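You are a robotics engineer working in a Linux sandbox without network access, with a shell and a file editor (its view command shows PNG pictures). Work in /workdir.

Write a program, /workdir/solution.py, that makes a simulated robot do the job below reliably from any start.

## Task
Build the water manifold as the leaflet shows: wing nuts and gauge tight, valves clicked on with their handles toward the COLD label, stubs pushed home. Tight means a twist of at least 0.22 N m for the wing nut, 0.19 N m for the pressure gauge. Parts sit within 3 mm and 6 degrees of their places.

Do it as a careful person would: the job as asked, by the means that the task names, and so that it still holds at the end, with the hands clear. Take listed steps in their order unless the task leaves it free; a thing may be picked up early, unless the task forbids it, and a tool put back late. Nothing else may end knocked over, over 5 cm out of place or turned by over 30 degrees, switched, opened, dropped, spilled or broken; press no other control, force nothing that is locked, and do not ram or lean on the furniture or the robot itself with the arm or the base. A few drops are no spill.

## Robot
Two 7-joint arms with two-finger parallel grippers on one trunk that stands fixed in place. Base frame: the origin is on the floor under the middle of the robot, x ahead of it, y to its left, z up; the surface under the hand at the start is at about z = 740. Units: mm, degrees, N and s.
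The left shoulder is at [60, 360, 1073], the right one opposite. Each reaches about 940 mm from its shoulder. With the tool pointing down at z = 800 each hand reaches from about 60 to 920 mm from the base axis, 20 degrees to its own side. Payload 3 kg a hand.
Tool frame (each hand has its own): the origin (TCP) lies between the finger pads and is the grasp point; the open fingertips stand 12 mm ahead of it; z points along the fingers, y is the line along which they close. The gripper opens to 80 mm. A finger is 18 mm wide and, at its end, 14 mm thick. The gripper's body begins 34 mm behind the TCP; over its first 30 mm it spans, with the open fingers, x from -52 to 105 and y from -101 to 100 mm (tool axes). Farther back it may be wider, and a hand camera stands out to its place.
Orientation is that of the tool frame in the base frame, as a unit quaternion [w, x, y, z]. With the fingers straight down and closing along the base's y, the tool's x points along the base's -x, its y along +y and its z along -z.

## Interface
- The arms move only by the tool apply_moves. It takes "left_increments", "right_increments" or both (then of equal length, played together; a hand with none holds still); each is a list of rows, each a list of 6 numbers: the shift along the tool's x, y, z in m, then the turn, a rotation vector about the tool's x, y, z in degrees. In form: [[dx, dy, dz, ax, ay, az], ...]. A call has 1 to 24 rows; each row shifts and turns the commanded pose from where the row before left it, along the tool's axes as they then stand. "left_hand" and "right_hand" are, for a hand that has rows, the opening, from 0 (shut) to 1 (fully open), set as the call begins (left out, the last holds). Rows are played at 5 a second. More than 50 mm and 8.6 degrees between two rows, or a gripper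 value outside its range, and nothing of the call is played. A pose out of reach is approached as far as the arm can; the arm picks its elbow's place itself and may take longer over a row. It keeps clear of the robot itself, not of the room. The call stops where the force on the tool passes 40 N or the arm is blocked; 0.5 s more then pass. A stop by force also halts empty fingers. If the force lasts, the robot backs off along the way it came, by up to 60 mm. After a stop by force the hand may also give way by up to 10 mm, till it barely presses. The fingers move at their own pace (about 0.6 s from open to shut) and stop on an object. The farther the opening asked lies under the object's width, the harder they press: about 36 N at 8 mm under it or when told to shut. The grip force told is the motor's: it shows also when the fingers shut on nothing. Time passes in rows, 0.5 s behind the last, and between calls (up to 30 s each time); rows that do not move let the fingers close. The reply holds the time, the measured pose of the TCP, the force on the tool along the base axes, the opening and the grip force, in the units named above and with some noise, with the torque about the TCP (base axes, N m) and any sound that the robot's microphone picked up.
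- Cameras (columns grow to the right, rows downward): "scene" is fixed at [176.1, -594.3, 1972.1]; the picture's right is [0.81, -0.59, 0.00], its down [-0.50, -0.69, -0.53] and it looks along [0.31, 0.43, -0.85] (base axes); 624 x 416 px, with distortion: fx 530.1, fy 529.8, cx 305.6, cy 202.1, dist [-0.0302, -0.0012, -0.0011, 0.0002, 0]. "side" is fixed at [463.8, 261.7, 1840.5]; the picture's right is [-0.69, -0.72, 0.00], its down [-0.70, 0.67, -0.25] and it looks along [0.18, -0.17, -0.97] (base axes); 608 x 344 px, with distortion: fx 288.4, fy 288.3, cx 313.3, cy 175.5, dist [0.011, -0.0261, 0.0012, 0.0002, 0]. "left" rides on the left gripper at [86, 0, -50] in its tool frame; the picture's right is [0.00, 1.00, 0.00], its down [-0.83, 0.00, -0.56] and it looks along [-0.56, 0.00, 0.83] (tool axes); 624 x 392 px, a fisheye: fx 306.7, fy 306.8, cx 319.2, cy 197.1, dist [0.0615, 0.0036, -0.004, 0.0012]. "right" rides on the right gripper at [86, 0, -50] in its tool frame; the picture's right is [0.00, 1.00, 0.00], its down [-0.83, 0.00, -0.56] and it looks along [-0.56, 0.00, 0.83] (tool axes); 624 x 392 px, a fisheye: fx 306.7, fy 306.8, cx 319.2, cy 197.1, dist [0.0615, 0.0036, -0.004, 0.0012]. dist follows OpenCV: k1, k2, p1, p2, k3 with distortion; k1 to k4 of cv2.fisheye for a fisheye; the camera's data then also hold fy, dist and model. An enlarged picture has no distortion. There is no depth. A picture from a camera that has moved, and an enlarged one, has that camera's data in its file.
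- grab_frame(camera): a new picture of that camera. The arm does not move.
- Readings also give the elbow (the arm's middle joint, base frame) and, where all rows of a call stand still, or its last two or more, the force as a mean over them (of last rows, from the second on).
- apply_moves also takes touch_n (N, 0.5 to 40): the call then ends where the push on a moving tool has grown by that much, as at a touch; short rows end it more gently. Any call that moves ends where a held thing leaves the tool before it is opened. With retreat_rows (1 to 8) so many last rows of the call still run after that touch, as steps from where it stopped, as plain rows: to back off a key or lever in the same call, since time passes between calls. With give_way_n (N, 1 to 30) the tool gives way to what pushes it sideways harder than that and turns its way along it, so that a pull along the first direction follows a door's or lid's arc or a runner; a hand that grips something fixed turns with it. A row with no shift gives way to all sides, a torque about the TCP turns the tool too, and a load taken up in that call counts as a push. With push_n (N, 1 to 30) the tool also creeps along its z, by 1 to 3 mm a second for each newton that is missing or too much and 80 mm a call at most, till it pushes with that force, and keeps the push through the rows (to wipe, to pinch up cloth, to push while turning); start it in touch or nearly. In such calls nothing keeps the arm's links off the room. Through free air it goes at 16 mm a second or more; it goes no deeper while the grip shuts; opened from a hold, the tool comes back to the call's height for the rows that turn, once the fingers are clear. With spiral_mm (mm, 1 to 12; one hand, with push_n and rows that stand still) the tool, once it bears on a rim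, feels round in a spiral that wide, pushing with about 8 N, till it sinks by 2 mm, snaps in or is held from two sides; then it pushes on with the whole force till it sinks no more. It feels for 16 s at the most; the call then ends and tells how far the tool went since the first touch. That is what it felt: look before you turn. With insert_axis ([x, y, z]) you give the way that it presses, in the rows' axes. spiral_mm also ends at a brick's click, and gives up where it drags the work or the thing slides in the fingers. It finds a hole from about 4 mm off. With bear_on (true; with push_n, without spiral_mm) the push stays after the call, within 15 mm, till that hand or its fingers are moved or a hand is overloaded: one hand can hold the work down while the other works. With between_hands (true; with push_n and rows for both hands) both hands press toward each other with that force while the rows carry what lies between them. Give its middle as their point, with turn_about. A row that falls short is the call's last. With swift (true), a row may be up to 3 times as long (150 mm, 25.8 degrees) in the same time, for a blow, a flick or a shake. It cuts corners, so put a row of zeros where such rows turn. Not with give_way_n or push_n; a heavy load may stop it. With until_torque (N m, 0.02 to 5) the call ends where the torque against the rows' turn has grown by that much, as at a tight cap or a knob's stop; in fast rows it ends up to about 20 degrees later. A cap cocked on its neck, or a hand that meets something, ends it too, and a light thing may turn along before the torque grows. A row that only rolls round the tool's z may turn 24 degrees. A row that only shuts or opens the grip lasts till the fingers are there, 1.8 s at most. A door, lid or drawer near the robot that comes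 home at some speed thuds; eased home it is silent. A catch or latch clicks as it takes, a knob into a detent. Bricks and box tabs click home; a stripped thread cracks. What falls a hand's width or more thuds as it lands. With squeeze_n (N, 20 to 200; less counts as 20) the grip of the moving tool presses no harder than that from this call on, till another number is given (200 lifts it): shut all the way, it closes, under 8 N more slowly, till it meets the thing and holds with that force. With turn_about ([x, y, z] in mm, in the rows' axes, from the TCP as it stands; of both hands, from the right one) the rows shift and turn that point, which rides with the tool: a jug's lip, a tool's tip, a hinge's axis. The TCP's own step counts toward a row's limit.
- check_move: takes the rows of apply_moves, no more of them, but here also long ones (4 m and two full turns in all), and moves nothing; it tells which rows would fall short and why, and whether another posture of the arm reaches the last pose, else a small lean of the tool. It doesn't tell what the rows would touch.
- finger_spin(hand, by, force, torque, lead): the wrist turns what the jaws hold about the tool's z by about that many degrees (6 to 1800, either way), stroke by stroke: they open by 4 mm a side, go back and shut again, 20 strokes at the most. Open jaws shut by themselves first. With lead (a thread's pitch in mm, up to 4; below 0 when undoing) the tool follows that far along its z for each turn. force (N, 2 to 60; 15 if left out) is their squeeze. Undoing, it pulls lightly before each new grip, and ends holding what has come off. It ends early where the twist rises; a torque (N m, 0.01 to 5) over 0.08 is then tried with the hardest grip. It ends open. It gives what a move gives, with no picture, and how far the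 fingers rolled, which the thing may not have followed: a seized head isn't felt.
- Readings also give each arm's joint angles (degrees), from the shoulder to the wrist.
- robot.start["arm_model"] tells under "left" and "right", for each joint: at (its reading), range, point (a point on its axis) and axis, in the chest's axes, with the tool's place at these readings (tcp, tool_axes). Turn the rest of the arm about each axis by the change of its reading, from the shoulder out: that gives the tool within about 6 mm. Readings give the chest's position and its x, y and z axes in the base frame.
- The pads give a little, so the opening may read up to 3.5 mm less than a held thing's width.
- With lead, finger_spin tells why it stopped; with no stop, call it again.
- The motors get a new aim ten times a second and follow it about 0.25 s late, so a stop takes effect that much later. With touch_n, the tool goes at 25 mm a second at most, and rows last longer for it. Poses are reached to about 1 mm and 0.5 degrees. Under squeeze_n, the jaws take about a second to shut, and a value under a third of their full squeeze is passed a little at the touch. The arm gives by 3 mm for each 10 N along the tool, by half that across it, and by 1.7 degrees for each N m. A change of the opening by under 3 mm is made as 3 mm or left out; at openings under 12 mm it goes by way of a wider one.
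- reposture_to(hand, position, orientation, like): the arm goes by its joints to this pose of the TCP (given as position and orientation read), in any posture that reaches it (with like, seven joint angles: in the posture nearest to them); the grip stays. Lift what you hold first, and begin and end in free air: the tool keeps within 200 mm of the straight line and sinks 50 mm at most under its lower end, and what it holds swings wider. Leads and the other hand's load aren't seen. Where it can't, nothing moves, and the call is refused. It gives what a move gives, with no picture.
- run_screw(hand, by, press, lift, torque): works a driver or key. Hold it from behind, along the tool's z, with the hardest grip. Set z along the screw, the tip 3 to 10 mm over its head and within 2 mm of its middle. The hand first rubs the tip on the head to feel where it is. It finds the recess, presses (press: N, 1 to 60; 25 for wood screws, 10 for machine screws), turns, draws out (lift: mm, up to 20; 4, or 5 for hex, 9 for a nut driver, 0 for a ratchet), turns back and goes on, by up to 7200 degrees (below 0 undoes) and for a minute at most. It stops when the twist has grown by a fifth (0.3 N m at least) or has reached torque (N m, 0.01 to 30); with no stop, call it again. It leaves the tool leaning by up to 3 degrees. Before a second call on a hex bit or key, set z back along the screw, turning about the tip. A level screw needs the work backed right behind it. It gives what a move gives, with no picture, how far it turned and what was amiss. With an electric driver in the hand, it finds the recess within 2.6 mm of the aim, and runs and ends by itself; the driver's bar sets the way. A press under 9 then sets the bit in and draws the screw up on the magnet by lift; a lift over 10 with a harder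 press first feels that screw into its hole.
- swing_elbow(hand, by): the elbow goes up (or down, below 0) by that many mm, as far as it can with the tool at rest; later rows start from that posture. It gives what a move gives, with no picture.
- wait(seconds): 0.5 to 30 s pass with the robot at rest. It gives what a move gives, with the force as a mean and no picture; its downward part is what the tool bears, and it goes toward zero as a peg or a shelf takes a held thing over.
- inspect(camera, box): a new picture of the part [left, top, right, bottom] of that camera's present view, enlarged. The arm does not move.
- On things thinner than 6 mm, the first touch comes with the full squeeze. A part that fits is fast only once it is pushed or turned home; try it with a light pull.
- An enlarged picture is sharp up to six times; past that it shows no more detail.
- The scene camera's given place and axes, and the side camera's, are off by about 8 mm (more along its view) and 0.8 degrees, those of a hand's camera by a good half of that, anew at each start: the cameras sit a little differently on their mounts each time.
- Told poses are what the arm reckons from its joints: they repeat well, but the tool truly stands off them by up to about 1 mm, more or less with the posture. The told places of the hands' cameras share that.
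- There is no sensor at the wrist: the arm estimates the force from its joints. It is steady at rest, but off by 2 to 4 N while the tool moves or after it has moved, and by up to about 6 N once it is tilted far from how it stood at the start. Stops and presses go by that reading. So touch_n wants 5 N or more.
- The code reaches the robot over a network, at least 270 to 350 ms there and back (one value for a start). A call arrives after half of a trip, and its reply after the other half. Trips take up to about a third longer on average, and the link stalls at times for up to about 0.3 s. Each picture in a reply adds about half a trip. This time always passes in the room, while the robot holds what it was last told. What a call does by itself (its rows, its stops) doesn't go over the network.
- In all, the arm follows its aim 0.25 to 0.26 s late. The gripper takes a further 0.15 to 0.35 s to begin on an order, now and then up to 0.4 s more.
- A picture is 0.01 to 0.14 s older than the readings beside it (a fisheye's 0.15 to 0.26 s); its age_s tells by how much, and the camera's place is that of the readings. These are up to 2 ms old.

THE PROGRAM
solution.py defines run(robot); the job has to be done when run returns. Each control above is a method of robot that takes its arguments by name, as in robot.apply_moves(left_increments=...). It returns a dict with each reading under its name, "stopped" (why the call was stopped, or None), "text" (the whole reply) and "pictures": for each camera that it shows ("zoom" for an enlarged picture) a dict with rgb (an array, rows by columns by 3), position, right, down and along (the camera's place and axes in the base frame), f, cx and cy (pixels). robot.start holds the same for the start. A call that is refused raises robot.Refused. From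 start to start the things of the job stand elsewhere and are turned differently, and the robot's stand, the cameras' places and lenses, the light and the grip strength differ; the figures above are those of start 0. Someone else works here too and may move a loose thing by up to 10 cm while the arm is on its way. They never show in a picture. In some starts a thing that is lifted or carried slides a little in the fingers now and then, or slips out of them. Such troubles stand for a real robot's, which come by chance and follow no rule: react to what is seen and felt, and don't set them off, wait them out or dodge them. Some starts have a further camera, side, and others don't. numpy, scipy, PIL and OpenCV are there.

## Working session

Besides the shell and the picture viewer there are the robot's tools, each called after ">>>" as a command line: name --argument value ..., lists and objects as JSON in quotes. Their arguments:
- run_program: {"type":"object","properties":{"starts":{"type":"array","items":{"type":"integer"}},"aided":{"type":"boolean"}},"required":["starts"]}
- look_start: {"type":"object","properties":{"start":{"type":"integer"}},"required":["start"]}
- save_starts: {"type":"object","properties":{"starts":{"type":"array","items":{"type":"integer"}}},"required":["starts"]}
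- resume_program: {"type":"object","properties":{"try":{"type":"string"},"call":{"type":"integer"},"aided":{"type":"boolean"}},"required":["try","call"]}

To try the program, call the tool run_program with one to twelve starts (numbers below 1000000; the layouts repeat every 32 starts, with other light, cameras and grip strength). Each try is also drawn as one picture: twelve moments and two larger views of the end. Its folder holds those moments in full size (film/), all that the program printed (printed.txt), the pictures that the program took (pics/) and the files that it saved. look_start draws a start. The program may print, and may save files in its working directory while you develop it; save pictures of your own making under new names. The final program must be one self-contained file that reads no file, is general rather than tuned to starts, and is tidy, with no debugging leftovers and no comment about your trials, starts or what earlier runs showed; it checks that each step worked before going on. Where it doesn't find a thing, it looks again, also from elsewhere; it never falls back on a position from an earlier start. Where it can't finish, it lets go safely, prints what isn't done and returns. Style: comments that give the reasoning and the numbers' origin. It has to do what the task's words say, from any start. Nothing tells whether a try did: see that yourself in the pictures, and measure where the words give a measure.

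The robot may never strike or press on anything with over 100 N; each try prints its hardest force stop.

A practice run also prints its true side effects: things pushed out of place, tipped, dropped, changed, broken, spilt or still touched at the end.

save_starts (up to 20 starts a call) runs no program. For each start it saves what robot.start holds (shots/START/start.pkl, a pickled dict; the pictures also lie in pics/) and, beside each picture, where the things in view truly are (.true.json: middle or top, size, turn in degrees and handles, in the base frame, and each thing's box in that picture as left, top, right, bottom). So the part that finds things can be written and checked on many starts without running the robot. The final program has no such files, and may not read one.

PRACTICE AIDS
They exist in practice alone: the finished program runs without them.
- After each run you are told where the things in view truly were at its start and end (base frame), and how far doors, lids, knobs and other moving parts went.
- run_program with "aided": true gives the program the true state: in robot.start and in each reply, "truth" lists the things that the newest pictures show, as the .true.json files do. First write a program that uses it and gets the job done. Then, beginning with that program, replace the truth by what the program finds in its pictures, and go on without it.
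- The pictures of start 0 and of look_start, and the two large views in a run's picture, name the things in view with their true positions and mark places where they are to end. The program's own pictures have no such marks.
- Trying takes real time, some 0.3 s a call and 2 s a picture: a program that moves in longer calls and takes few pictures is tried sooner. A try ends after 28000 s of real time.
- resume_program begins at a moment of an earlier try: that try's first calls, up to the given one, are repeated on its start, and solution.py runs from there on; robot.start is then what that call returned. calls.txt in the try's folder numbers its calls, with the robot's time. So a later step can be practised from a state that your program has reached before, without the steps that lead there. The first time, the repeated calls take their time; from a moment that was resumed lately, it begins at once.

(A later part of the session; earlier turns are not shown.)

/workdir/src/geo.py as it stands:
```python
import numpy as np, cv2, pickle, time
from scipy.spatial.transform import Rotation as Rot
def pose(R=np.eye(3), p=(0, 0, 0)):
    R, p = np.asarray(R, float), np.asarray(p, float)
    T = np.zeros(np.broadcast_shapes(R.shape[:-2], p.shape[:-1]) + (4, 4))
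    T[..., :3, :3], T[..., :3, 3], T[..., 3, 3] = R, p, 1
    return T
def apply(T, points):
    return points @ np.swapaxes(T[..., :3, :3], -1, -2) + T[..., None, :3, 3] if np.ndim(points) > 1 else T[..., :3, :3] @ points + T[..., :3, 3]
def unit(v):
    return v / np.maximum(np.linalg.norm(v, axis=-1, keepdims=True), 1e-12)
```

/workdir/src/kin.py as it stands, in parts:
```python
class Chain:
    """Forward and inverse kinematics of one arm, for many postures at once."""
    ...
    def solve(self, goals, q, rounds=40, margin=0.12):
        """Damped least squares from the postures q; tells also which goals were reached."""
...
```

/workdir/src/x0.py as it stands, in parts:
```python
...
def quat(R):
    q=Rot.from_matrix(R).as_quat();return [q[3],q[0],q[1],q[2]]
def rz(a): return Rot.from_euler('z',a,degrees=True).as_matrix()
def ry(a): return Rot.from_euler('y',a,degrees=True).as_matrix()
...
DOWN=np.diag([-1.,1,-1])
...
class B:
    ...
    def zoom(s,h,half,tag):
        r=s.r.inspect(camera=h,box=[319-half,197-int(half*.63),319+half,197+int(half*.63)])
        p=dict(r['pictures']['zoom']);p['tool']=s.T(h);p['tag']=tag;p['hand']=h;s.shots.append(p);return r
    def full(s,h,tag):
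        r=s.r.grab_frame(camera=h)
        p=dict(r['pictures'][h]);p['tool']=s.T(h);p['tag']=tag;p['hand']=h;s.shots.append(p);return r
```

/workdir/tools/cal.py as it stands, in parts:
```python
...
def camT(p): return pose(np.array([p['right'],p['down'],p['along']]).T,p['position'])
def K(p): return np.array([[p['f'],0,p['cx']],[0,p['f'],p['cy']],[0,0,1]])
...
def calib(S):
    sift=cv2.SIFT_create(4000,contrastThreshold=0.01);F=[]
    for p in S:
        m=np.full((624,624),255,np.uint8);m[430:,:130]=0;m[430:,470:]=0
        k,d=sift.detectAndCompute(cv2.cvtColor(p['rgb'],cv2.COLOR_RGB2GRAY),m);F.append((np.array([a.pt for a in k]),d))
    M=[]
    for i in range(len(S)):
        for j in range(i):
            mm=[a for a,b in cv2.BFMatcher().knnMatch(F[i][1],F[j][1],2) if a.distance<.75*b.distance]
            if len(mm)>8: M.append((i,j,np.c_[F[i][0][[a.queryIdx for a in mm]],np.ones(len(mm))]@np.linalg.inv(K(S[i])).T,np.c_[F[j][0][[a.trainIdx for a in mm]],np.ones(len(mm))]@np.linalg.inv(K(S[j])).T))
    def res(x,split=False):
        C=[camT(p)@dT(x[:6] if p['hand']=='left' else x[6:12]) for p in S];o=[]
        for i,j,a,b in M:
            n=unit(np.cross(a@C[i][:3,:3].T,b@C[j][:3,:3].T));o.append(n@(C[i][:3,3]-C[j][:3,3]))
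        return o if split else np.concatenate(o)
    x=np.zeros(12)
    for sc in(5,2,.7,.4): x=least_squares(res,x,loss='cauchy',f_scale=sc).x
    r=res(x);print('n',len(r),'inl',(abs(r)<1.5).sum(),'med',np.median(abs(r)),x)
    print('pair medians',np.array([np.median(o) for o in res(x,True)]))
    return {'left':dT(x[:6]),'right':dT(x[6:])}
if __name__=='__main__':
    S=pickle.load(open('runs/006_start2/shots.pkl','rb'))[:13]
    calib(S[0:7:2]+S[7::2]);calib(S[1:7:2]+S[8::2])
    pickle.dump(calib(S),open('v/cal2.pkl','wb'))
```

```bash
cd /workdir; python3 - <<'E'
s=open('tools/cal.py').read()
s=s.replace("n=unit(np.cross(a@C[i][:3,:3].T,b@C[j][:3,:3].T));o.append(n@(C[i][:3,3]-C[j][:3,3]))","t=C[i][:3,3]-C[j][:3,3];A=unit(a@C[i][:3,:3].T);B=unit(b@C[j][:3,:3].T);na=np.cross(t,A);nb=np.cross(t,B);o.append(460*(na*B).sum(1)/np.sqrt((na**2).sum(1)+(nb**2).sum(1)))")
s=s.replace("    def res(x,split","    M0=M\n    def res(x,split")
s=s.replace("    x=np.zeros(12)\n","    x=np.zeros(12)\n    M=[(i,j,a[abs(o)<9],b[abs(o)<9]) for (i,j,a,b),o in zip(M,res(x,True)) if (abs(o)<9).sum()>15]\n")
s=s.replace("(5,2,.7,.4)","(3,1,.5,.3)")
open('tools/cal.py','w').write(s)
E
python3 tools/cal.py
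```

```text
n 2319 inl 2102 med 0.3752506399344554 [  5.19   2.02 104.38  -1.83  -2.81   6.47   1.45   3.14 106.73   1.99  -2.37   7.22]
pair medians [-0.29  0.19 -0.1   0.07 -0.03 -0.42 -0.27 -0.68  0.42 -0.13  0.19  0.04  0.04  0.16 -0.02]
n 2525 inl 2314 med 0.2858503302663414 [  5.42   4.61 -63.11  -1.53  -0.26  -1.    -1.13   5.66 -59.19   0.86   0.01  -0.3 ]
pair medians [-0.29 -0.03  0.3   0.08  0.31  0.58 -0.32  0.01  0.31 -0.05 -0.63  0.08 -0.1  -0.02 -0.13]
n 10689 inl 9643 med 0.4114619586737194 [  5.86   3.94 -50.46  -1.85  -0.65   0.41  -0.62   4.11 -46.56   0.11  -0.22   1.11]
pair medians [-0.42 -0.25 -0.02 -0.18 -0.16 -0.23  0.12 -0.15 -0.39  0.06 -0.15  0.15 -0.11  0.46 -0.3   0.34 -0.07 -0.15 -0.16 -0.24 -0.24  0.25  0.16  0.02  0.57  0.52
  0.79  0.56 -0.65 -0.88 -0.81  0.69  0.27 -0.3  -0.06 -0.26  0.5  -0.03 -0.35  0.37  0.54  0.65  0.73  0.12 -0.35  0.1  -0.58 -1.1   0.09  0.4  -0.38  1.07
 -0.13 -0.33 -0.21  0.2  -0.43 -0.47 -0.01  0.28 -0.08  0.39  0.24 -0.47  0.33 -0.03]
```

```bash
cd /workdir; python3 - <<'E'
s=open('tools/cal.py').read()
s=s.replace("return o if split else np.concatenate(o)","return o if split else np.concatenate(o+[x[[2,8]]*1.0]*200)")
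open('tools/cal.py','w').write(s)
E
python3 tools/cal.py | grep '^n'; cat > /tmp/o.py <<'E'
import sys;sys.path.insert(0,'tools')
from cal import *
cal=pickle.load(open('v/cal2.pkl','rb'))
S=pickle.load(open('runs/005_start2/shots.pkl','rb'));S6=pickle.load(open('runs/006_start2/shots.pkl','rb'))
def ortho(p,F,x0,x1,y0,y1,res,step=10,gamma=1):
    C=camT(p)@cal[p['hand']];P=K(p)@(np.linalg.inv(C)@F)[:3]
    H=P[:,[0,1,3]]@np.array([[res,0,x0],[0,-res,y1],[0,0,1]])
    im=cv2.warpPerspective(p['rgb'],H,(int((x1-x0)/res),int((y1-y0)/res)),flags=cv2.INTER_CUBIC|cv2.WARP_INVERSE_MAP)
    im=(255*(im/255.)**gamma).astype(np.uint8);ov=im.copy()
    for x in np.arange(np.ceil(x0/step)*step,x1,step):
        u=int(round((x-x0)/res));cv2.line(ov,(u,0),(u,9999),(0,255,255),1);cv2.putText(im,'%d'%x,(u+2,10),0,.35,(255,0,255),1)
    for y in np.arange(np.ceil(y0/step)*step,y1,step):
        v=int(round((y1-y)/res));cv2.line(ov,(0,v),(9999,v),(0,255,255),1);cv2.putText(im,'%d'%y,(2,v-2),0,.35,(255,0,255),1)
    return cv2.addWeighted(im,.75,ov,.25,0)
def hs(ims):
    h=max(i.shape[0] for i in ims);return np.hstack([np.pad(i,((0,h-i.shape[0]),(0,4),(0,0))) for i in ims])
def vs(ims):
    w=max(i.shape[1] for i in ims);return np.vstack([np.pad(i,((0,4),(0,w-i.shape[1]),(0,0))) for i in ims])
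if __name__=='__main__':
    Bd=lambda z:pose(rz(-93),[593,153,z])
    a=hs([ortho(S[5],Bd(762),-175,-90,-90,90,.2,gamma=.5),ortho(S[5],Bd(774),-175,-90,-90,90,.2,gamma=.5),ortho(S[7],Bd(774),-175,-90,-90,90,.2,gamma=.5),ortho(S[7],Bd(762),-175,-90,-90,90,.2,gamma=.5)])
    b=hs([ortho(S6[0],Bd(758),-180,180,-95,95,.4,20),ortho(S6[1],Bd(758),-180,180,-95,95,.4,20)])
    cv2.imwrite('v/a.png',vs([a,b])[...,::-1])
E
cp /tmp/o.py tools/ortho.py; python3 tools/ortho.py
```

```text
n 2719 inl 2443 med 0.34523860357410446 [ 6.91  2.95 -0.03 -2.22 -2.3   5.51  3.87  8.61  0.03  4.81 -3.82  5.84]
n 2925 inl 2643 med 0.44917763279673506 [ 5.36  4.2  -0.14 -1.68 -0.98  1.21 -0.23  4.51  0.14  0.61 -0.6   1.92]
n 11089 inl 9864 med 0.4222429820051516 [ 5.27  3.38 -3.1  -1.92 -0.74  0.5  -0.57  4.    0.03  0.44 -0.18  1.17]
```

View /workdir/v/a.png

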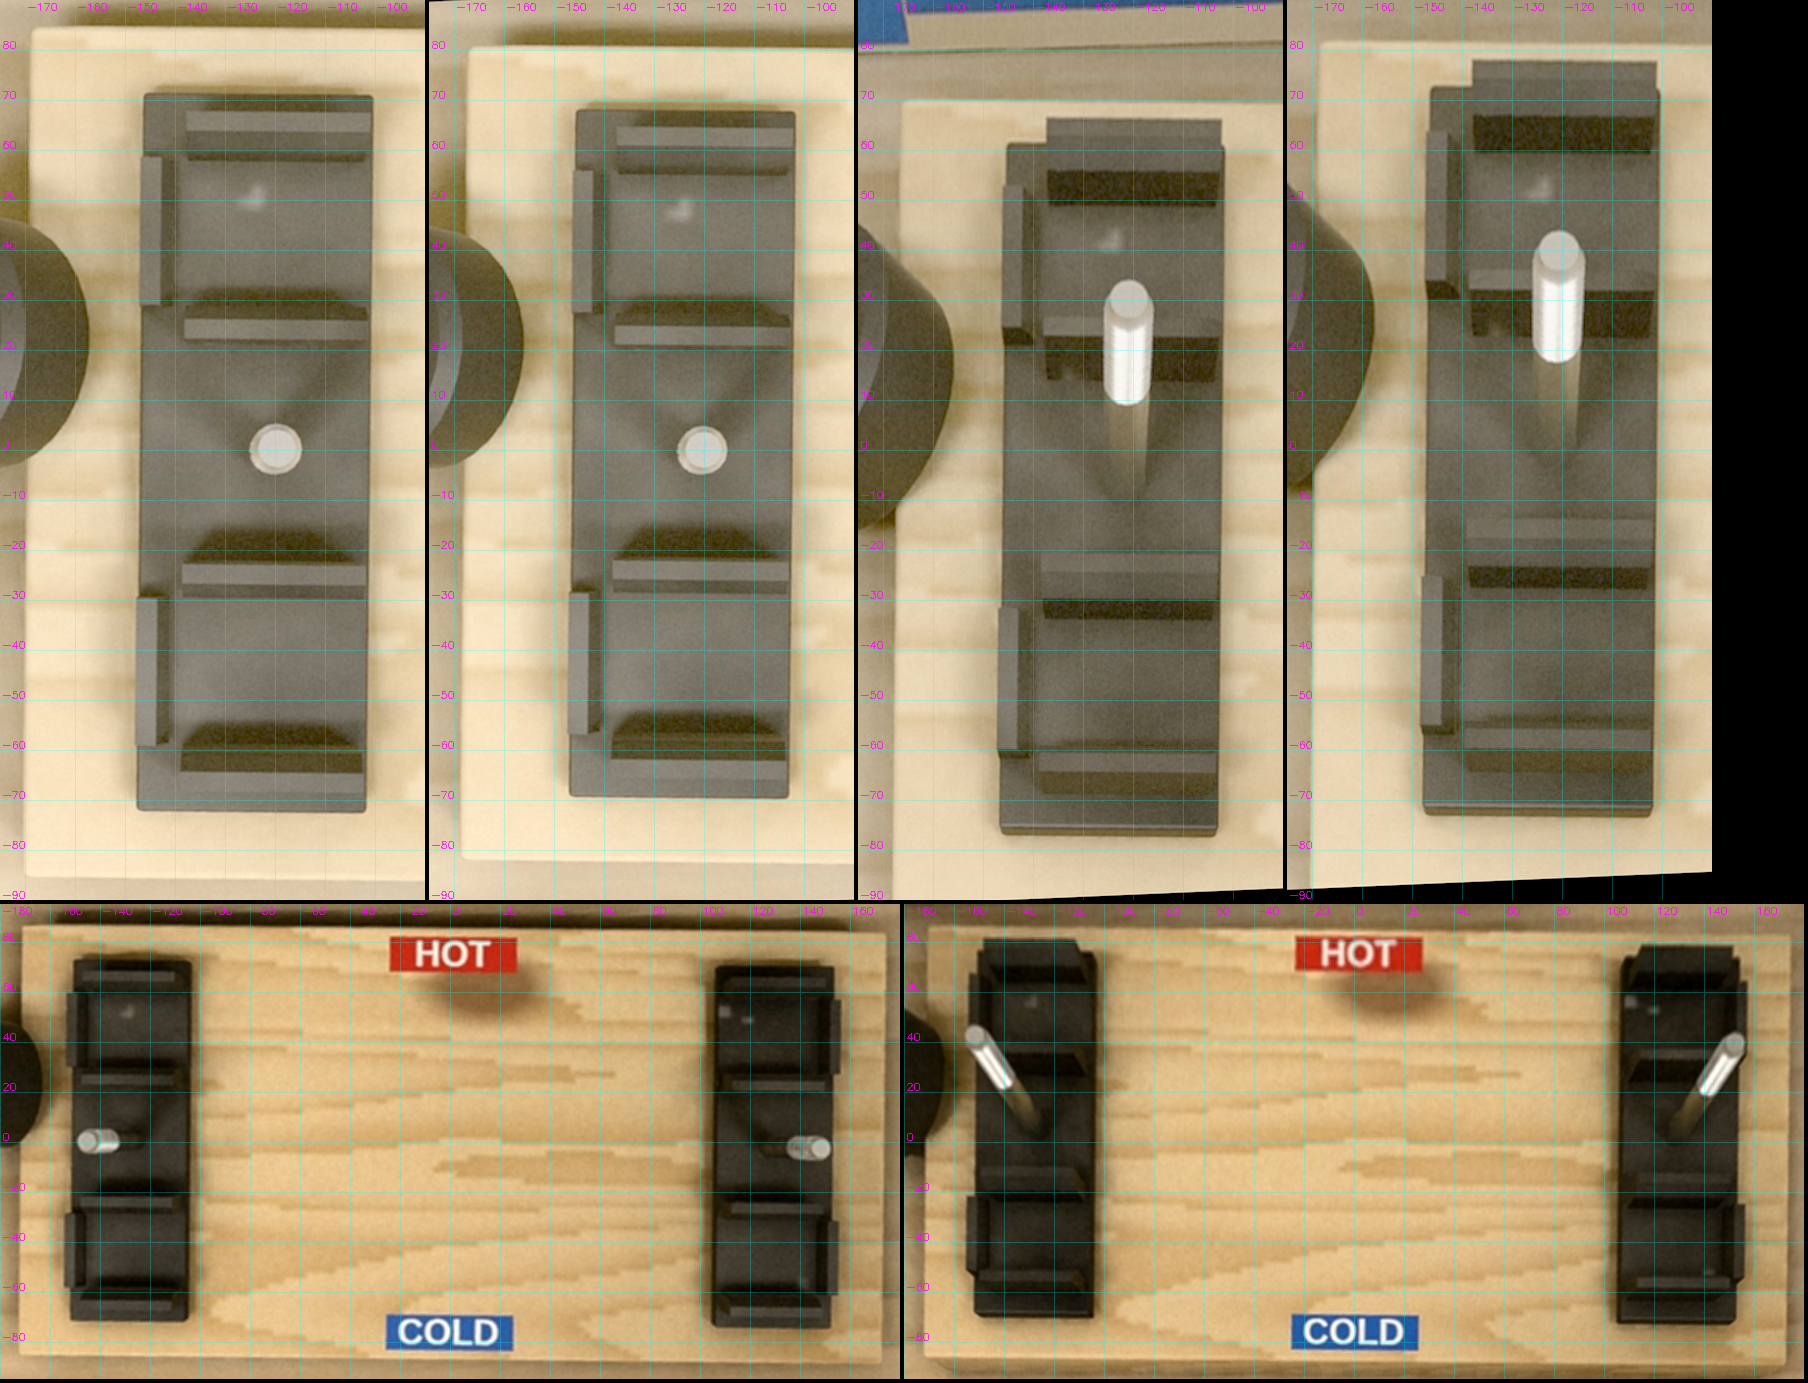

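```bash
cd /workdir; cat > src/x1.py <<'E'
SIGN={'left':1,'right':-1}
def best_q(ch,h,T):
    s=SIGN[h];az=np.degrees(np.arctan2(T[1,3]-360*s,T[0,3]-60))*-s
    seeds=np.radians([[az*.6,10,az*.4,120,0,60,q7] for q7 in(-170,-90,-10,70)])
    q,ok=ch.solve(np.repeat(T[None],4,0),seeds,80)
    cost=(((q-(ch.lo+ch.hi)/2)/(ch.hi-ch.lo)*2)**4).sum(1)+100*~ok
    return q[cost.argmin()],ok[cost.argmin()]
def viewT(target,yaw,dist,tilt):
    R=rz(yaw)@ry(tilt)@DOWN
    cam=np.array(target)-R@np.array([-.5635,0,.8261])*dist
    return pose(R,cam-R@np.array([86,0,-50.]))
SURVEY=[(500,480,0,30),(640,330,70,8),(780,170,0,14),(520,130,-80,14),(740,450,-170,16)]
E
cat src/x0.py src/geo.py src/kin.py src/x1.py > solution.py; cat >> solution.py <<'E'
def run(robot):
    b=B(robot); ch={h:Chain(robot.start,h) for h in('left','right')}
    def rep(h,T):
        q,ok=best_q(ch[h],h,T)
        b.last=robot.reposture_to(hand=h,position=T[:3,3].tolist(),orientation=quat(T[:3,:3]),like=np.degrees(q).tolist())
    rep('right',pose(DOWN,[350,-520,1050]))
    for h in('left','right'):
        s=SIGN[h]
        for x,y,yaw,tilt in SURVEY:
            rep(h,viewT([x,y*s,745],yaw*s,430,tilt)); b.zoom(h,194,'survey')
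        if h=='left': rep(h,pose(DOWN,[350,520*s,1050]))
    pickle.dump(b.shots,open('shots.pkl','wb'))
E
python3 - <<'E'
exec(open('/workdir/solution.py').read())
d=pickle.load(open('/workdir/shots/0/start.pkl','rb'))
for h in('left','right'):
    ch=Chain(d,h);s=SIGN[h]
    for x,y,yaw,tilt in SURVEY:
        T=viewT([x,y*s,745],yaw*s,430,tilt);q,ok=best_q(ch,h,T);print(h,T[:3,3],np.degrees(q).round(),ok)
E
```

```text
left [ 517.25  480.   1087.48] [ -0.   5. -12. 107.  -5.  97. -12.] True
left [ 601.59  224.47 1069.01] [ 15.   3.  -3. 116.   9.  63.  78.] True
left [ 702.18  170.   1078.97] [18. 33. -4. 69.  6. 92. 14.] True
left [ 506.49  206.64 1078.97] [ 15.  -9.   8. 127. -11.  70. -53.] True
left [ 805.11  461.48 1081.48] [ -21.   29.   17.   82.  -11.   54. -172.] True
right [ 517.25 -480.   1087.48] [ -0.   5. -12. 107.  -5.  97. -12.] True
right [ 601.59 -224.47 1069.01] [ 15.   3.  -3. 116.   9.  63.  78.] True
right [ 702.18 -170.   1078.97] [18. 33. -4. 69.  6. 92. 14.] True
right [ 506.49 -206.64 1078.97] [ 15.  -9.   8. 127. -11.  70. -53.] True
right [ 805.11 -461.48 1081.48] [ -21.   29.   17.   82.  -11.   54. -172.] True
```

>>> run_program --starts '[0,1,2,3,4,5,6,7,8,9,10,11]'

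```text
start 0: the program ran to its end; ended at 41 s after 22 calls; force stops 0; side effects: none; picture: runs/007_start0/film.png
truly, at the start (base frame, mm): manifold backboard middle [674.0, 66.0, 775.0], turned -88.0 degrees; cold manifold middle [543.0, 60.0, 761.0], turned -89.0 degrees; pipe stub middle [791.0, -182.0, 793.0], turned -60.0 degrees; pipe stub middle [837.0, -261.0, 793.0], turned -60.0 degrees; pipe stub middle [860.0, -301.0, 793.0], turned -60.0 degrees; hot manifold middle [826.0, 18.0, 761.0], turned -90.0 degrees; pipe stub middle [814.0, -222.0, 793.0], turned -60.0 degrees; pipe stub middle [883.0, -341.0, 793.0], turned -60.0 degrees; clamp strap middle [710.0, -346.0, 748.0], turned -15.0 degrees; clamp strap middle [621.0, -190.0, 748.0], turned 159.0 degrees; shutoff valve middle [516.0, 479.0, 756.0], turned 155.0 degrees; shutoff valve middle [595.0, 335.0, 760.0], turned -38.0 degrees; shutoff valve middle [587.0, 397.0, 761.0], turned -108.0 degrees; shutoff valve middle [819.0, 250.0, 751.0], turned -90.0 degrees; shutoff valve middle [516.0, 390.0, 751.0], turned 115.0 degrees; wing nut middle [516.0, -286.0, 749.0], turned -37.0 degrees
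truly, at the end (base frame, mm): manifold backboard middle [674.0, 66.0, 775.0], turned -88.0 degrees; cold manifold middle [543.0, 60.0, 761.0], turned -89.0 degrees; pipe stub middle [791.0, -182.0, 793.0], turned -60.0 degrees; pipe stub middle [837.0, -261.0, 793.0], turned -60.0 degrees; pipe stub middle [860.0, -301.0, 793.0], turned -60.0 degrees; hot manifold middle [826.0, 18.0, 761.0], turned -90.0 degrees; pipe stub middle [814.0, -222.0, 793.0], turned -60.0 degrees; pipe stub middle [883.0, -341.0, 793.0], turned -60.0 degrees; clamp strap middle [710.0, -346.0, 748.0], turned -15.0 degrees; clamp strap middle [621.0, -190.0, 748.0], turned 159.0 degrees; shutoff valve middle [516.0, 479.0, 756.0], turned 155.0 degrees; shutoff valve middle [595.0, 335.0, 760.0], turned -38.0 degrees; shutoff valve middle [587.0, 397.0, 761.0], turned -108.0 degrees; shutoff valve middle [819.0, 250.0, 751.0], turned -90.0 degrees; shutoff valve middle [516.0, 390.0, 751.0], turned 115.0 degrees; wing nut middle [516.0, -286.0, 749.0], turned -37.0 degrees

start 1: the program ran to its end; ended at 42 s after 22 calls; force stops 0; side effects: none; picture: runs/007_start1/film.png
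truly, at the start (base frame, mm): manifold backboard middle [579.0, -61.0, 775.0], turned -92.0 degrees; cold manifold middle [733.0, -40.0, 761.0], turned -85.0 degrees; pipe stub middle [724.0, -313.0, 793.0], turned -93.0 degrees; pipe stub middle [718.0, -405.0, 793.0], turned -93.0 degrees; pipe stub middle [716.0, -451.0, 793.0], turned -93.0 degrees; hot manifold middle [793.0, -30.0, 761.0], turned -88.0 degrees; pipe stub middle [721.0, -359.0, 793.0], turned -93.0 degrees; pipe stub middle [713.0, -497.0, 793.0], turned -93.0 degrees; clamp strap middle [819.0, -288.0, 748.0], turned 20.0 degrees; clamp strap middle [518.0, -559.0, 748.0], turned 162.0 degrees; shutoff valve middle [524.0, 418.0, 751.0], turned -44.0 degrees; shutoff valve middle [463.0, 212.0, 751.0], turned 21.0 degrees; shutoff valve middle [487.0, 309.0, 751.0], turned 32.0 degrees; shutoff valve middle [592.0, 396.0, 754.0], turned 110.0 degrees; shutoff valve middle [650.0, 384.0, 751.0], turned -63.0 degrees; wing nut middle [527.0, -283.0, 749.0], turned 124.0 degrees
truly, at the end (base frame, mm): manifold backboard middle [579.0, -61.0, 775.0], turned -92.0 degrees; cold manifold middle [733.0, -40.0, 761.0], turned -85.0 degrees; pipe stub middle [724.0, -313.0, 793.0], turned -93.0 degrees; pipe stub middle [718.0, -405.0, 793.0], turned -93.0 degrees; pipe stub middle [716.0, -451.0, 793.0], turned -93.0 degrees; hot manifold middle [793.0, -30.0, 761.0], turned -88.0 degrees; pipe stub middle [721.0, -359.0, 793.0], turned -93.0 degrees; pipe stub middle [713.0, -497.0, 793.0], turned -93.0 degrees; clamp strap middle [819.0, -288.0, 748.0], turned 20.0 degrees; clamp strap middle [518.0, -559.0, 748.0], turned 162.0 degrees; shutoff valve middle [524.0, 418.0, 751.0], turned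 -44.0 degrees; shutoff valve middle [463.0, 212.0, 751.0], turned 21.0 degrees; shutoff valve middle [487.0, 309.0, 751.0], turned 32.0 degrees; shutoff valve middle [592.0, 396.0, 754.0], turned 110.0 degrees; shutoff valve middle [650.0, 384.0, 751.0], turned -63.0 degrees; wing nut middle [527.0, -283.0, 749.0], turned 124.0 degrees

start 2: the program ran to its end; ended at 41 s after 22 calls; force stops 0; side effects: none; picture: runs/007_start2/film.png
truly, at the start (base frame, mm): manifold backboard middle [593.0, 153.0, 775.0], turned -93.0 degrees; cold manifold middle [725.0, 210.0, 761.0], turned -91.0 degrees; pipe stub middle [695.0, -78.0, 793.0], turned -90.0 degrees; pipe stub middle [695.0, -170.0, 793.0], turned -90.0 degrees; pipe stub middle [695.0, -216.0, 793.0], turned -90.0 degrees; hot manifold middle [841.0, 167.0, 761.0], turned -86.0 degrees; pipe stub middle [695.0, -124.0, 793.0], turned -90.0 degrees; pipe stub middle [695.0, -262.0, 793.0], turned -90.0 degrees; clamp strap middle [817.0, -100.0, 748.0], turned -38.0 degrees; clamp strap middle [457.0, -113.0, 748.0], turned 11.0 degrees; shutoff valve middle [750.0, 466.0, 751.0], turned -112.0 degrees; shutoff valve middle [481.0, 420.0, 751.0], turned 100.0 degrees; shutoff valve middle [735.0, 521.0, 751.0], turned 86.0 degrees; shutoff valve middle [445.0, 344.0, 751.0], turned -42.0 degrees; shutoff valve middle [597.0, 403.0, 761.0], turned 55.0 degrees; wing nut middle [570.0, -125.0, 749.0], turned -140.0 degrees
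truly, at the end (base frame, mm): manifold backboard middle [593.0, 153.0, 775.0], turned -93.0 degrees; cold manifold middle [725.0, 210.0, 761.0], turned -91.0 degrees; pipe stub middle [695.0, -78.0, 793.0], turned -90.0 degrees; pipe stub middle [695.0, -170.0, 793.0], turned -90.0 degrees; pipe stub middle [695.0, -216.0, 793.0], turned -90.0 degrees; hot manifold middle [841.0, 167.0, 761.0], turned -86.0 degrees; pipe stub middle [695.0, -124.0, 793.0], turned -90.0 degrees; pipe stub middle [695.0, -262.0, 793.0], turned -90.0 degrees; clamp strap middle [817.0, -100.0, 748.0], turned -38.0 degrees; clamp strap middle [457.0, -113.0, 748.0], turned 11.0 degrees; shutoff valve middle [750.0, 466.0, 751.0], turned -112.0 degrees; shutoff valve middle [481.0, 420.0, 751.0], turned 100.0 degrees; shutoff valve middle [735.0, 521.0, 751.0], turned 86.0 degrees; shutoff valve middle [445.0, 344.0, 751.0], turned -42.0 degrees; shutoff valve middle [597.0, 403.0, 761.0], turned 55.0 degrees; wing nut middle [570.0, -125.0, 749.0], turned -140.0 degrees

start 3: the program ran to its end; ended at 42 s after 22 calls; force stops 0; side effects: none; picture: runs/007_start3/film.png
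truly, at the start (base frame, mm): manifold backboard middle [476.0, -1.0, 775.0], turned -178.0 degrees; cold manifold middle [693.0, 78.0, 761.0], turned -92.0 degrees; pipe stub middle [683.0, -227.0, 793.0], turned -86.0 degrees; pipe stub middle [691.0, -318.0, 793.0], turned -86.0 degrees; pipe stub middle [694.0, -364.0, 793.0], turned -86.0 degrees; hot manifold middle [780.0, 14.0, 761.0], turned -100.0 degrees; pipe stub middle [687.0, -272.0, 793.0], turned -86.0 degrees; pipe stub middle [698.0, -410.0, 793.0], turned -86.0 degrees; clamp strap middle [800.0, -296.0, 748.0], turned 26.0 degrees; clamp strap middle [588.0, -476.0, 748.0], turned -76.0 degrees; shutoff valve middle [550.0, 207.0, 756.0], turned -96.0 degrees; shutoff valve middle [671.0, 482.0, 751.0], turned 173.0 degrees; shutoff valve middle [463.0, 194.0, 751.0], turned -20.0 degrees; shutoff valve middle [519.0, 536.0, 751.0], turned -45.0 degrees; shutoff valve middle [586.0, 429.0, 761.0], turned -77.0 degrees; wing nut middle [604.0, -196.0, 749.0], turned -178.0 degrees
truly, at the end (base frame, mm): manifold backboard middle [476.0, -1.0, 775.0], turned -178.0 degrees; cold manifold middle [693.0, 78.0, 761.0], turned -92.0 degrees; pipe stub middle [683.0, -227.0, 793.0], turned -86.0 degrees; pipe stub middle [691.0, -318.0, 793.0], turned -86.0 degrees; pipe stub middle [694.0, -364.0, 793.0], turned -86.0 degrees; hot manifold middle [780.0, 14.0, 761.0], turned -100.0 degrees; pipe stub middle [687.0, -272.0, 793.0], turned -86.0 degrees; pipe stub middle [698.0, -410.0, 793.0], turned -86.0 degrees; clamp strap middle [800.0, -296.0, 748.0], turned 26.0 degrees; clamp strap middle [588.0, -476.0, 748.0], turned -76.0 degrees; shutoff valve middle [550.0, 207.0, 756.0], turned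 -96.0 degrees; shutoff valve middle [671.0, 482.0, 751.0], turned 173.0 degrees; shutoff valve middle [463.0, 194.0, 751.0], turned -20.0 degrees; shutoff valve middle [519.0, 536.0, 751.0], turned -45.0 degrees; shutoff valve middle [586.0, 429.0, 761.0], turned -77.0 degrees; wing nut middle [604.0, -196.0, 749.0], turned -178.0 degrees

start 4: the program ran to its end; ended at 42 s after 22 calls; force stops 0; side effects: none; picture: runs/007_start4/film.png
truly, at the start (base frame, mm): manifold backboard middle [600.0, 150.0, 775.0], turned -90.0 degrees; cold manifold middle [789.0, 344.0, 761.0], turned 93.0 degrees; pipe stub middle [653.0, -69.0, 793.0], turned -80.0 degrees; pipe stub middle [669.0, -160.0, 793.0], turned -80.0 degrees; pipe stub middle [677.0, -205.0, 793.0], turned -80.0 degrees; hot manifold middle [839.0, -49.0, 761.0], turned -85.0 degrees; pipe stub middle [661.0, -115.0, 793.0], turned -80.0 degrees; pipe stub middle [685.0, -251.0, 793.0], turned -80.0 degrees; clamp strap middle [387.0, -67.0, 748.0], turned -162.0 degrees; clamp strap middle [672.0, -367.0, 748.0], turned -73.0 degrees; shutoff valve middle [471.0, 634.0, 751.0], turned 123.0 degrees; shutoff valve middle [640.0, 363.0, 751.0], turned -12.0 degrees; shutoff valve middle [844.0, 368.0, 751.0], turned -117.0 degrees; shutoff valve middle [489.0, 493.0, 751.0], turned 148.0 degrees; shutoff valve middle [563.0, 601.0, 753.0], turned 131.0 degrees; wing nut middle [769.0, -74.0, 749.0], turned -26.0 degrees
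truly, at the end (base frame, mm): manifold backboard middle [600.0, 150.0, 775.0], turned -90.0 degrees; cold manifold middle [789.0, 344.0, 761.0], turned 93.0 degrees; pipe stub middle [653.0, -69.0, 793.0], turned -80.0 degrees; pipe stub middle [669.0, -160.0, 793.0], turned -80.0 degrees; pipe stub middle [677.0, -205.0, 793.0], turned -80.0 degrees; hot manifold middle [839.0, -49.0, 761.0], turned -85.0 degrees; pipe stub middle [661.0, -115.0, 793.0], turned -80.0 degrees; pipe stub middle [685.0, -251.0, 793.0], turned -80.0 degrees; clamp strap middle [387.0, -67.0, 748.0], turned -162.0 degrees; clamp strap middle [672.0, -367.0, 748.0], turned -73.0 degrees; shutoff valve middle [471.0, 634.0, 751.0], turned 123.0 degrees; shutoff valve middle [640.0, 363.0, 751.0], turned -12.0 degrees; shutoff valve middle [844.0, 368.0, 751.0], turned -117.0 degrees; shutoff valve middle [489.0, 493.0, 751.0], turned 148.0 degrees; shutoff valve middle [563.0, 601.0, 753.0], turned 131.0 degrees; wing nut middle [769.0, -74.0, 749.0], turned -26.0 degrees

start 5: the program ran to its end; ended at 43 s after 22 calls; force stops 0; side effects: none; picture: runs/007_start5/film.png
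truly, at the start (base frame, mm): manifold backboard middle [616.0, -44.0, 775.0], turned -91.0 degrees; cold manifold middle [751.0, -59.0, 761.0], turned -90.0 degrees; pipe stub middle [709.0, -260.0, 793.0], turned -92.0 degrees; pipe stub middle [705.0, -352.0, 793.0], turned -92.0 degrees; pipe stub middle [703.0, -398.0, 793.0], turned -92.0 degrees; hot manifold middle [799.0, 101.0, 761.0], turned -89.0 degrees; pipe stub middle [707.0, -306.0, 793.0], turned -92.0 degrees; pipe stub middle [701.0, -444.0, 793.0], turned -92.0 degrees; clamp strap middle [852.0, -475.0, 748.0], turned -23.0 degrees; clamp strap middle [501.0, -270.0, 748.0], turned 63.0 degrees; shutoff valve middle [651.0, 356.0, 751.0], turned -135.0 degrees; shutoff valve middle [445.0, -12.0, 751.0], turned 113.0 degrees; shutoff valve middle [551.0, 441.0, 751.0], turned 2.0 degrees; shutoff valve middle [472.0, 276.0, 751.0], turned 94.0 degrees; shutoff valve middle [458.0, 42.0, 751.0], turned 93.0 degrees; wing nut middle [591.0, -508.0, 749.0], turned -175.0 degrees
truly, at the end (base frame, mm): manifold backboard middle [616.0, -44.0, 775.0], turned -91.0 degrees; cold manifold middle [751.0, -59.0, 761.0], turned -90.0 degrees; pipe stub middle [709.0, -260.0, 793.0], turned -92.0 degrees; pipe stub middle [705.0, -352.0, 793.0], turned -92.0 degrees; pipe stub middle [703.0, -398.0, 793.0], turned -92.0 degrees; hot manifold middle [799.0, 101.0, 761.0], turned -89.0 degrees; pipe stub middle [707.0, -306.0, 793.0], turned -92.0 degrees; pipe stub middle [701.0, -444.0, 793.0], turned -92.0 degrees; clamp strap middle [852.0, -475.0, 748.0], turned -23.0 degrees; clamp strap middle [501.0, -270.0, 748.0], turned 63.0 degrees; shutoff valve middle [651.0, 356.0, 751.0], turned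 -135.0 degrees; shutoff valve middle [445.0, -12.0, 751.0], turned 113.0 degrees; shutoff valve middle [551.0, 441.0, 751.0], turned 2.0 degrees; shutoff valve middle [472.0, 276.0, 751.0], turned 94.0 degrees; shutoff valve middle [458.0, 42.0, 751.0], turned 93.0 degrees; wing nut middle [591.0, -508.0, 749.0], turned -175.0 degrees

start 6: the program ran to its end; ended at 42 s after 22 calls; force stops 0; side effects: none; picture: runs/007_start6/film.png
truly, at the start (base frame, mm): manifold backboard middle [646.0, -16.0, 775.0], turned -95.0 degrees; cold manifold middle [795.0, 4.0, 761.0], turned -89.0 degrees; pipe stub middle [739.0, -271.0, 793.0], turned -91.0 degrees; pipe stub middle [737.0, -363.0, 793.0], turned -91.0 degrees; pipe stub middle [737.0, -409.0, 793.0], turned -91.0 degrees; hot manifold middle [866.0, -96.0, 761.0], turned -98.0 degrees; pipe stub middle [738.0, -317.0, 793.0], turned -91.0 degrees; pipe stub middle [736.0, -455.0, 793.0], turned -91.0 degrees; clamp strap middle [506.0, -417.0, 748.0], turned -87.0 degrees; clamp strap middle [486.0, -227.0, 748.0], turned 172.0 degrees; shutoff valve middle [608.0, 434.0, 757.0], turned 36.0 degrees; shutoff valve middle [491.0, 16.0, 751.0], turned 99.0 degrees; shutoff valve middle [651.0, 202.0, 758.0], turned -81.0 degrees; shutoff valve middle [502.0, 355.0, 751.0], turned -93.0 degrees; shutoff valve middle [769.0, 398.0, 751.0], turned 79.0 degrees; wing nut middle [595.0, -237.0, 749.0], turned -88.0 degrees
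truly, at the end (base frame, mm): manifold backboard middle [646.0, -16.0, 775.0], turned -95.0 degrees; cold manifold middle [795.0, 4.0, 761.0], turned -89.0 degrees; pipe stub middle [739.0, -271.0, 793.0], turned -91.0 degrees; pipe stub middle [737.0, -363.0, 793.0], turned -91.0 degrees; pipe stub middle [737.0, -409.0, 793.0], turned -91.0 degrees; hot manifold middle [866.0, -96.0, 761.0], turned -98.0 degrees; pipe stub middle [738.0, -317.0, 793.0], turned -91.0 degrees; pipe stub middle [736.0, -455.0, 793.0], turned -91.0 degrees; clamp strap middle [506.0, -417.0, 748.0], turned -87.0 degrees; clamp strap middle [486.0, -227.0, 748.0], turned 172.0 degrees; shutoff valve middle [608.0, 434.0, 757.0], turned 36.0 degrees; shutoff valve middle [491.0, 16.0, 751.0], turned 99.0 degrees; shutoff valve middle [651.0, 202.0, 758.0], turned -81.0 degrees; shutoff valve middle [502.0, 355.0, 751.0], turned -93.0 degrees; shutoff valve middle [769.0, 398.0, 751.0], turned 79.0 degrees; wing nut middle [595.0, -237.0, 749.0], turned -88.0 degrees

start 7: the program ran to its end; ended at 41 s after 22 calls; force stops 0; side effects: none; picture: runs/007_start7/film.png
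truly, at the start (base frame, mm): manifold backboard middle [485.0, 90.0, 775.0], turned -169.0 degrees; cold manifold middle [733.0, 110.0, 761.0], turned -90.0 degrees; pipe stub middle [694.0, -118.0, 793.0], turned -89.0 degrees; pipe stub middle [696.0, -210.0, 793.0], turned -89.0 degrees; pipe stub middle [698.0, -256.0, 793.0], turned -89.0 degrees; hot manifold middle [810.0, 104.0, 761.0], turned -87.0 degrees; pipe stub middle [695.0, -164.0, 793.0], turned -89.0 degrees; pipe stub middle [699.0, -302.0, 793.0], turned -89.0 degrees; clamp strap middle [583.0, -235.0, 748.0], turned -32.0 degrees; clamp strap middle [929.0, -207.0, 748.0], turned -86.0 degrees; shutoff valve middle [764.0, 335.0, 751.0], turned -45.0 degrees; shutoff valve middle [493.0, 518.0, 753.0], turned -157.0 degrees; shutoff valve middle [559.0, 553.0, 753.0], turned 117.0 degrees; shutoff valve middle [483.0, 467.0, 751.0], turned 11.0 degrees; shutoff valve middle [449.0, 312.0, 751.0], turned 167.0 degrees; wing nut middle [571.0, -63.0, 749.0], turned 27.0 degrees
truly, at the end (base frame, mm): manifold backboard middle [485.0, 90.0, 775.0], turned -169.0 degrees; cold manifold middle [733.0, 110.0, 761.0], turned -90.0 degrees; pipe stub middle [694.0, -118.0, 793.0], turned -89.0 degrees; pipe stub middle [696.0, -210.0, 793.0], turned -89.0 degrees; pipe stub middle [698.0, -256.0, 793.0], turned -89.0 degrees; hot manifold middle [810.0, 104.0, 761.0], turned -87.0 degrees; pipe stub middle [695.0, -164.0, 793.0], turned -89.0 degrees; pipe stub middle [699.0, -302.0, 793.0], turned -89.0 degrees; clamp strap middle [583.0, -235.0, 748.0], turned -32.0 degrees; clamp strap middle [929.0, -207.0, 748.0], turned -86.0 degrees; shutoff valve middle [764.0, 335.0, 751.0],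 turned -45.0 degrees; shutoff valve middle [493.0, 518.0, 753.0], turned -157.0 degrees; shutoff valve middle [559.0, 553.0, 753.0], turned 117.0 degrees; shutoff valve middle [483.0, 467.0, 751.0], turned 11.0 degrees; shutoff valve middle [449.0, 312.0, 751.0], turned 167.0 degrees; wing nut middle [571.0, -63.0, 749.0], turned 27.0 degrees

start 8: the program ran to its end; ended at 40 s after 22 calls; force stops 0; side effects: none; picture: runs/007_start8/film.png
truly, at the start (base frame, mm): manifold backboard middle [409.0, 0.0, 775.0], turned 90.0 degrees; cold manifold middle [728.0, 11.0, 761.0], turned -84.0 degrees; pipe stub middle [634.0, -99.0, 793.0], turned -102.0 degrees; pipe stub middle [615.0, -189.0, 793.0], turned -102.0 degrees; pipe stub middle [605.0, -234.0, 793.0], turned -102.0 degrees; hot manifold middle [806.0, 51.0, 761.0], turned -92.0 degrees; pipe stub middle [624.0, -144.0, 793.0], turned -102.0 degrees; pipe stub middle [595.0, -279.0, 793.0], turned -102.0 degrees; clamp strap middle [453.0, -329.0, 748.0], turned 3.0 degrees; clamp strap middle [729.0, -371.0, 748.0], turned 4.0 degrees; shutoff valve middle [380.0, 237.0, 756.0], turned -128.0 degrees; shutoff valve middle [690.0, 431.0, 751.0], turned 24.0 degrees; shutoff valve middle [375.0, 423.0, 755.0], turned 147.0 degrees; shutoff valve middle [468.0, 447.0, 757.0], turned 32.0 degrees; shutoff valve middle [618.0, 168.0, 751.0], turned 55.0 degrees; wing nut middle [899.0, -117.0, 749.0], turned -39.0 degrees
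truly, at the end (base frame, mm): manifold backboard middle [409.0, 0.0, 775.0], turned 90.0 degrees; cold manifold middle [728.0, 11.0, 761.0], turned -84.0 degrees; pipe stub middle [634.0, -99.0, 793.0], turned -102.0 degrees; pipe stub middle [615.0, -189.0, 793.0], turned -102.0 degrees; pipe stub middle [605.0, -234.0, 793.0], turned -102.0 degrees; hot manifold middle [806.0, 51.0, 761.0], turned -92.0 degrees; pipe stub middle [624.0, -144.0, 793.0], turned -102.0 degrees; pipe stub middle [595.0, -279.0, 793.0], turned -102.0 degrees; clamp strap middle [453.0, -329.0, 748.0], turned 3.0 degrees; clamp strap middle [729.0, -371.0, 748.0], turned 4.0 degrees; shutoff valve middle [380.0, 237.0, 756.0], turned -128.0 degrees; shutoff valve middle [690.0, 431.0, 751.0], turned 24.0 degrees; shutoff valve middle [375.0, 423.0, 755.0], turned 147.0 degrees; shutoff valve middle [468.0, 447.0, 757.0], turned 32.0 degrees; shutoff valve middle [618.0, 168.0, 751.0], turned 55.0 degrees; wing nut middle [899.0, -117.0, 749.0], turned -39.0 degrees

start 9: the program ran to its end; ended at 44 s after 22 calls; force stops 0; side effects: none; picture: runs/007_start9/film.png
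truly, at the start (base frame, mm): manifold backboard middle [446.0, 69.0, 775.0], turned -144.0 degrees; cold manifold middle [713.0, 47.0, 761.0], turned 106.0 degrees; pipe stub middle [697.0, -147.0, 793.0], turned -91.0 degrees; pipe stub middle [695.0, -239.0, 793.0], turned -91.0 degrees; pipe stub middle [694.0, -285.0, 793.0], turned -91.0 degrees; hot manifold middle [814.0, -51.0, 761.0], turned -91.0 degrees; pipe stub middle [696.0, -193.0, 793.0], turned -91.0 degrees; pipe stub middle [693.0, -331.0, 793.0], turned -91.0 degrees; clamp strap middle [599.0, -238.0, 748.0], turned 10.0 degrees; clamp strap middle [497.0, -251.0, 748.0], turned -84.0 degrees; shutoff valve middle [474.0, 513.0, 751.0], turned -7.0 degrees; shutoff valve middle [652.0, 327.0, 757.0], turned -2.0 degrees; shutoff valve middle [545.0, 531.0, 751.0], turned -110.0 degrees; shutoff valve middle [678.0, 267.0, 751.0], turned -160.0 degrees; shutoff valve middle [649.0, 469.0, 755.0], turned 36.0 degrees; wing nut middle [497.0, -397.0, 749.0], turned 176.0 degrees
truly, at the end (base frame, mm): manifold backboard middle [446.0, 69.0, 775.0], turned -144.0 degrees; cold manifold middle [713.0, 47.0, 761.0], turned 106.0 degrees; pipe stub middle [697.0, -147.0, 793.0], turned -91.0 degrees; pipe stub middle [695.0, -239.0, 793.0], turned -91.0 degrees; pipe stub middle [694.0, -285.0, 793.0], turned -91.0 degrees; hot manifold middle [814.0, -51.0, 761.0], turned -91.0 degrees; pipe stub middle [696.0, -193.0, 793.0], turned -91.0 degrees; pipe stub middle [693.0, -331.0, 793.0], turned -91.0 degrees; clamp strap middle [599.0, -238.0, 748.0], turned 10.0 degrees; clamp strap middle [497.0, -251.0, 748.0], turned -84.0 degrees; shutoff valve middle [474.0, 513.0, 751.0], turned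 -7.0 degrees; shutoff valve middle [652.0, 327.0, 757.0], turned -2.0 degrees; shutoff valve middle [545.0, 531.0, 751.0], turned -110.0 degrees; shutoff valve middle [678.0, 267.0, 751.0], turned -160.0 degrees; shutoff valve middle [649.0, 469.0, 755.0], turned 36.0 degrees; wing nut middle [497.0, -397.0, 749.0], turned 176.0 degrees

start 10: the program ran to its end; ended at 41 s after 22 calls; force stops 0; side effects: none; picture: runs/007_start10/film.png
truly, at the start (base frame, mm): manifold backboard middle [600.0, 0.0, 775.0], turned -90.0 degrees; cold manifold middle [747.0, -12.0, 761.0], turned -91.0 degrees; pipe stub middle [617.0, -221.0, 793.0], turned -71.0 degrees; pipe stub middle [647.0, -308.0, 793.0], turned -71.0 degrees; pipe stub middle [661.0, -352.0, 793.0], turned -71.0 degrees; hot manifold middle [829.0, 5.0, 761.0], turned -100.0 degrees; pipe stub middle [632.0, -264.0, 793.0], turned -71.0 degrees; pipe stub middle [676.0, -395.0, 793.0], turned -71.0 degrees; clamp strap middle [475.0, -46.0, 748.0], turned -4.0 degrees; clamp strap middle [491.0, -412.0, 748.0], turned 70.0 degrees; shutoff valve middle [498.0, 365.0, 753.0], turned -137.0 degrees; shutoff valve middle [574.0, 298.0, 761.0], turned -75.0 degrees; shutoff valve middle [752.0, 362.0, 751.0], turned 55.0 degrees; shutoff valve middle [437.0, 97.0, 751.0], turned -179.0 degrees; shutoff valve middle [476.0, 437.0, 751.0], turned -58.0 degrees; wing nut middle [391.0, -317.0, 749.0], turned 28.0 degrees
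truly, at the end (base frame, mm): manifold backboard middle [600.0, 0.0, 775.0], turned -90.0 degrees; cold manifold middle [747.0, -12.0, 761.0], turned -91.0 degrees; pipe stub middle [617.0, -221.0, 793.0], turned -71.0 degrees; pipe stub middle [647.0, -308.0, 793.0], turned -71.0 degrees; pipe stub middle [661.0, -352.0, 793.0], turned -71.0 degrees; hot manifold middle [829.0, 5.0, 761.0], turned -100.0 degrees; pipe stub middle [632.0, -264.0, 793.0], turned -71.0 degrees; pipe stub middle [676.0, -395.0, 793.0], turned -71.0 degrees; clamp strap middle [475.0, -46.0, 748.0], turned -4.0 degrees; clamp strap middle [491.0, -412.0, 748.0], turned 70.0 degrees; shutoff valve middle [498.0, 365.0, 753.0], turned -137.0 degrees; shutoff valve middle [574.0, 298.0, 761.0], turned -75.0 degrees; shutoff valve middle [752.0, 362.0, 751.0], turned 55.0 degrees; shutoff valve middle [437.0, 97.0, 751.0], turned -179.0 degrees; shutoff valve middle [476.0, 437.0, 751.0], turned -58.0 degrees; wing nut middle [391.0, -317.0, 749.0], turned 28.0 degrees

start 11: the program ran to its end; ended at 42 s after 22 calls; force stops 0; side effects: none; picture: runs/007_start11/film.png
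truly, at the start (base frame, mm): manifold backboard middle [483.0, -98.0, 775.0], turned 154.0 degrees; cold manifold middle [732.0, -112.0, 761.0], turned -93.0 degrees; pipe stub middle [661.0, -286.0, 793.0], turned -92.0 degrees; pipe stub middle [657.0, -378.0, 793.0], turned -92.0 degrees; pipe stub middle [656.0, -424.0, 793.0], turned -92.0 degrees; hot manifold middle [803.0, -84.0, 761.0], turned -96.0 degrees; pipe stub middle [659.0, -332.0, 793.0], turned -92.0 degrees; pipe stub middle [654.0, -470.0, 793.0], turned -92.0 degrees; clamp strap middle [799.0, -322.0, 748.0], turned -12.0 degrees; clamp strap middle [392.0, -408.0, 748.0], turned 79.0 degrees; shutoff valve middle [464.0, 335.0, 751.0], turned -154.0 degrees; shutoff valve middle [473.0, 244.0, 757.0], turned -124.0 degrees; shutoff valve middle [445.0, 126.0, 751.0], turned 23.0 degrees; shutoff valve middle [626.0, 292.0, 751.0], turned 13.0 degrees; shutoff valve middle [541.0, 147.0, 761.0], turned -114.0 degrees; wing nut middle [686.0, -577.0, 749.0], turned -180.0 degrees
truly, at the end (base frame, mm): manifold backboard middle [483.0, -98.0, 775.0], turned 154.0 degrees; cold manifold middle [732.0, -112.0, 761.0], turned -93.0 degrees; pipe stub middle [661.0, -286.0, 793.0], turned -92.0 degrees; pipe stub middle [657.0, -378.0, 793.0], turned -92.0 degrees; pipe stub middle [656.0, -424.0, 793.0], turned -92.0 degrees; hot manifold middle [803.0, -84.0, 761.0], turned -96.0 degrees; pipe stub middle [659.0, -332.0, 793.0], turned -92.0 degrees; pipe stub middle [654.0, -470.0, 793.0], turned -92.0 degrees; clamp strap middle [799.0, -322.0, 748.0], turned -12.0 degrees; clamp strap middle [392.0, -408.0, 748.0], turned 79.0 degrees; shutoff valve middle [464.0, 335.0, 751.0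], turned -154.0 degrees; shutoff valve middle [473.0, 244.0, 757.0], turned -124.0 degrees; shutoff valve middle [445.0, 126.0, 751.0], turned 23.0 degrees; shutoff valve middle [626.0, 292.0, 751.0], turned 13.0 degrees; shutoff valve middle [541.0, 147.0, 761.0], turned -114.0 degrees; wing nut middle [686.0, -577.0, 749.0], turned -180.0 degrees
```

```bash
cd /workdir; ls -d runs/* | tail -13
```

```text
runs/006_start2
runs/007_start0
runs/007_start1
runs/007_start10
runs/007_start11
runs/007_start2
runs/007_start3
runs/007_start4
runs/007_start5
runs/007_start6
runs/007_start7
runs/007_start8
runs/007_start9
```

```bash
cd /workdir; cat > tools/surv.py <<'E'
import sys;sys.path.insert(0,'tools')
exec(open('src/x0.py').read());exec(open('src/geo.py').read())
import glob
def camT(p): return pose(np.array([p['right'],p['down'],p['along']]).T,p['position'])
def K(p): return np.array([[p['f'],0,p['cx']],[0,p['f'],p['cy']],[0,0,1]])
def top(S,res=1.6,z=750):
    x0,x1,y0,y1=280,1100,-720,720
    W,H=int((y1-y0)/res),int((x1-x0)/res);best=np.full((H,W),-1.);out=np.zeros((H,W,3),np.uint8)
    for p in S:
        P=K(p)@np.linalg.inv(camT(p))[:3]
        Hm=P@np.array([[0,-res,x1],[-res,0,y1],[0,0,z],[0,0,1]])
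        im=cv2.warpPerspective(p['rgb'],Hm,(W,H),flags=cv2.INTER_LINEAR|cv2.WARP_INVERSE_MAP)
        m=np.full((624,624),1,np.uint8);m[420:,:150]=0;m[420:,460:]=0
        m=cv2.warpPerspective(m,Hm,(W,H),flags=cv2.INTER_NEAREST|cv2.WARP_INVERSE_MAP)
        Y,X=np.meshgrid(y1-np.arange(W)*res,x1-np.arange(H)*res)
        w=m/(100+np.hypot(X-p['position'][0],Y-p['position'][1]))-(m==0)*2
        out[w>best]=im[w>best];best=np.maximum(best,w)
    return out
if __name__=='__main__':
    ims=[]
    for s in sys.argv[2:]:
        S=pickle.load(open(sorted(glob.glob(f'runs/00[789]_start{s}/shots.pkl'))[-1],'rb'))
        im=top(S);cv2.putText(im,s,(5,25),0,.9,(255,255,0),2);ims.append(im)
    cv2.imwrite(sys.argv[1],np.vstack([np.hstack(ims[i:i+2]) for i in range(0,len(ims),2)])[...,::-1])
E
python3 tools/surv.py v/a.png 0 3 7 8 9 10
```

```text
(no output)
```

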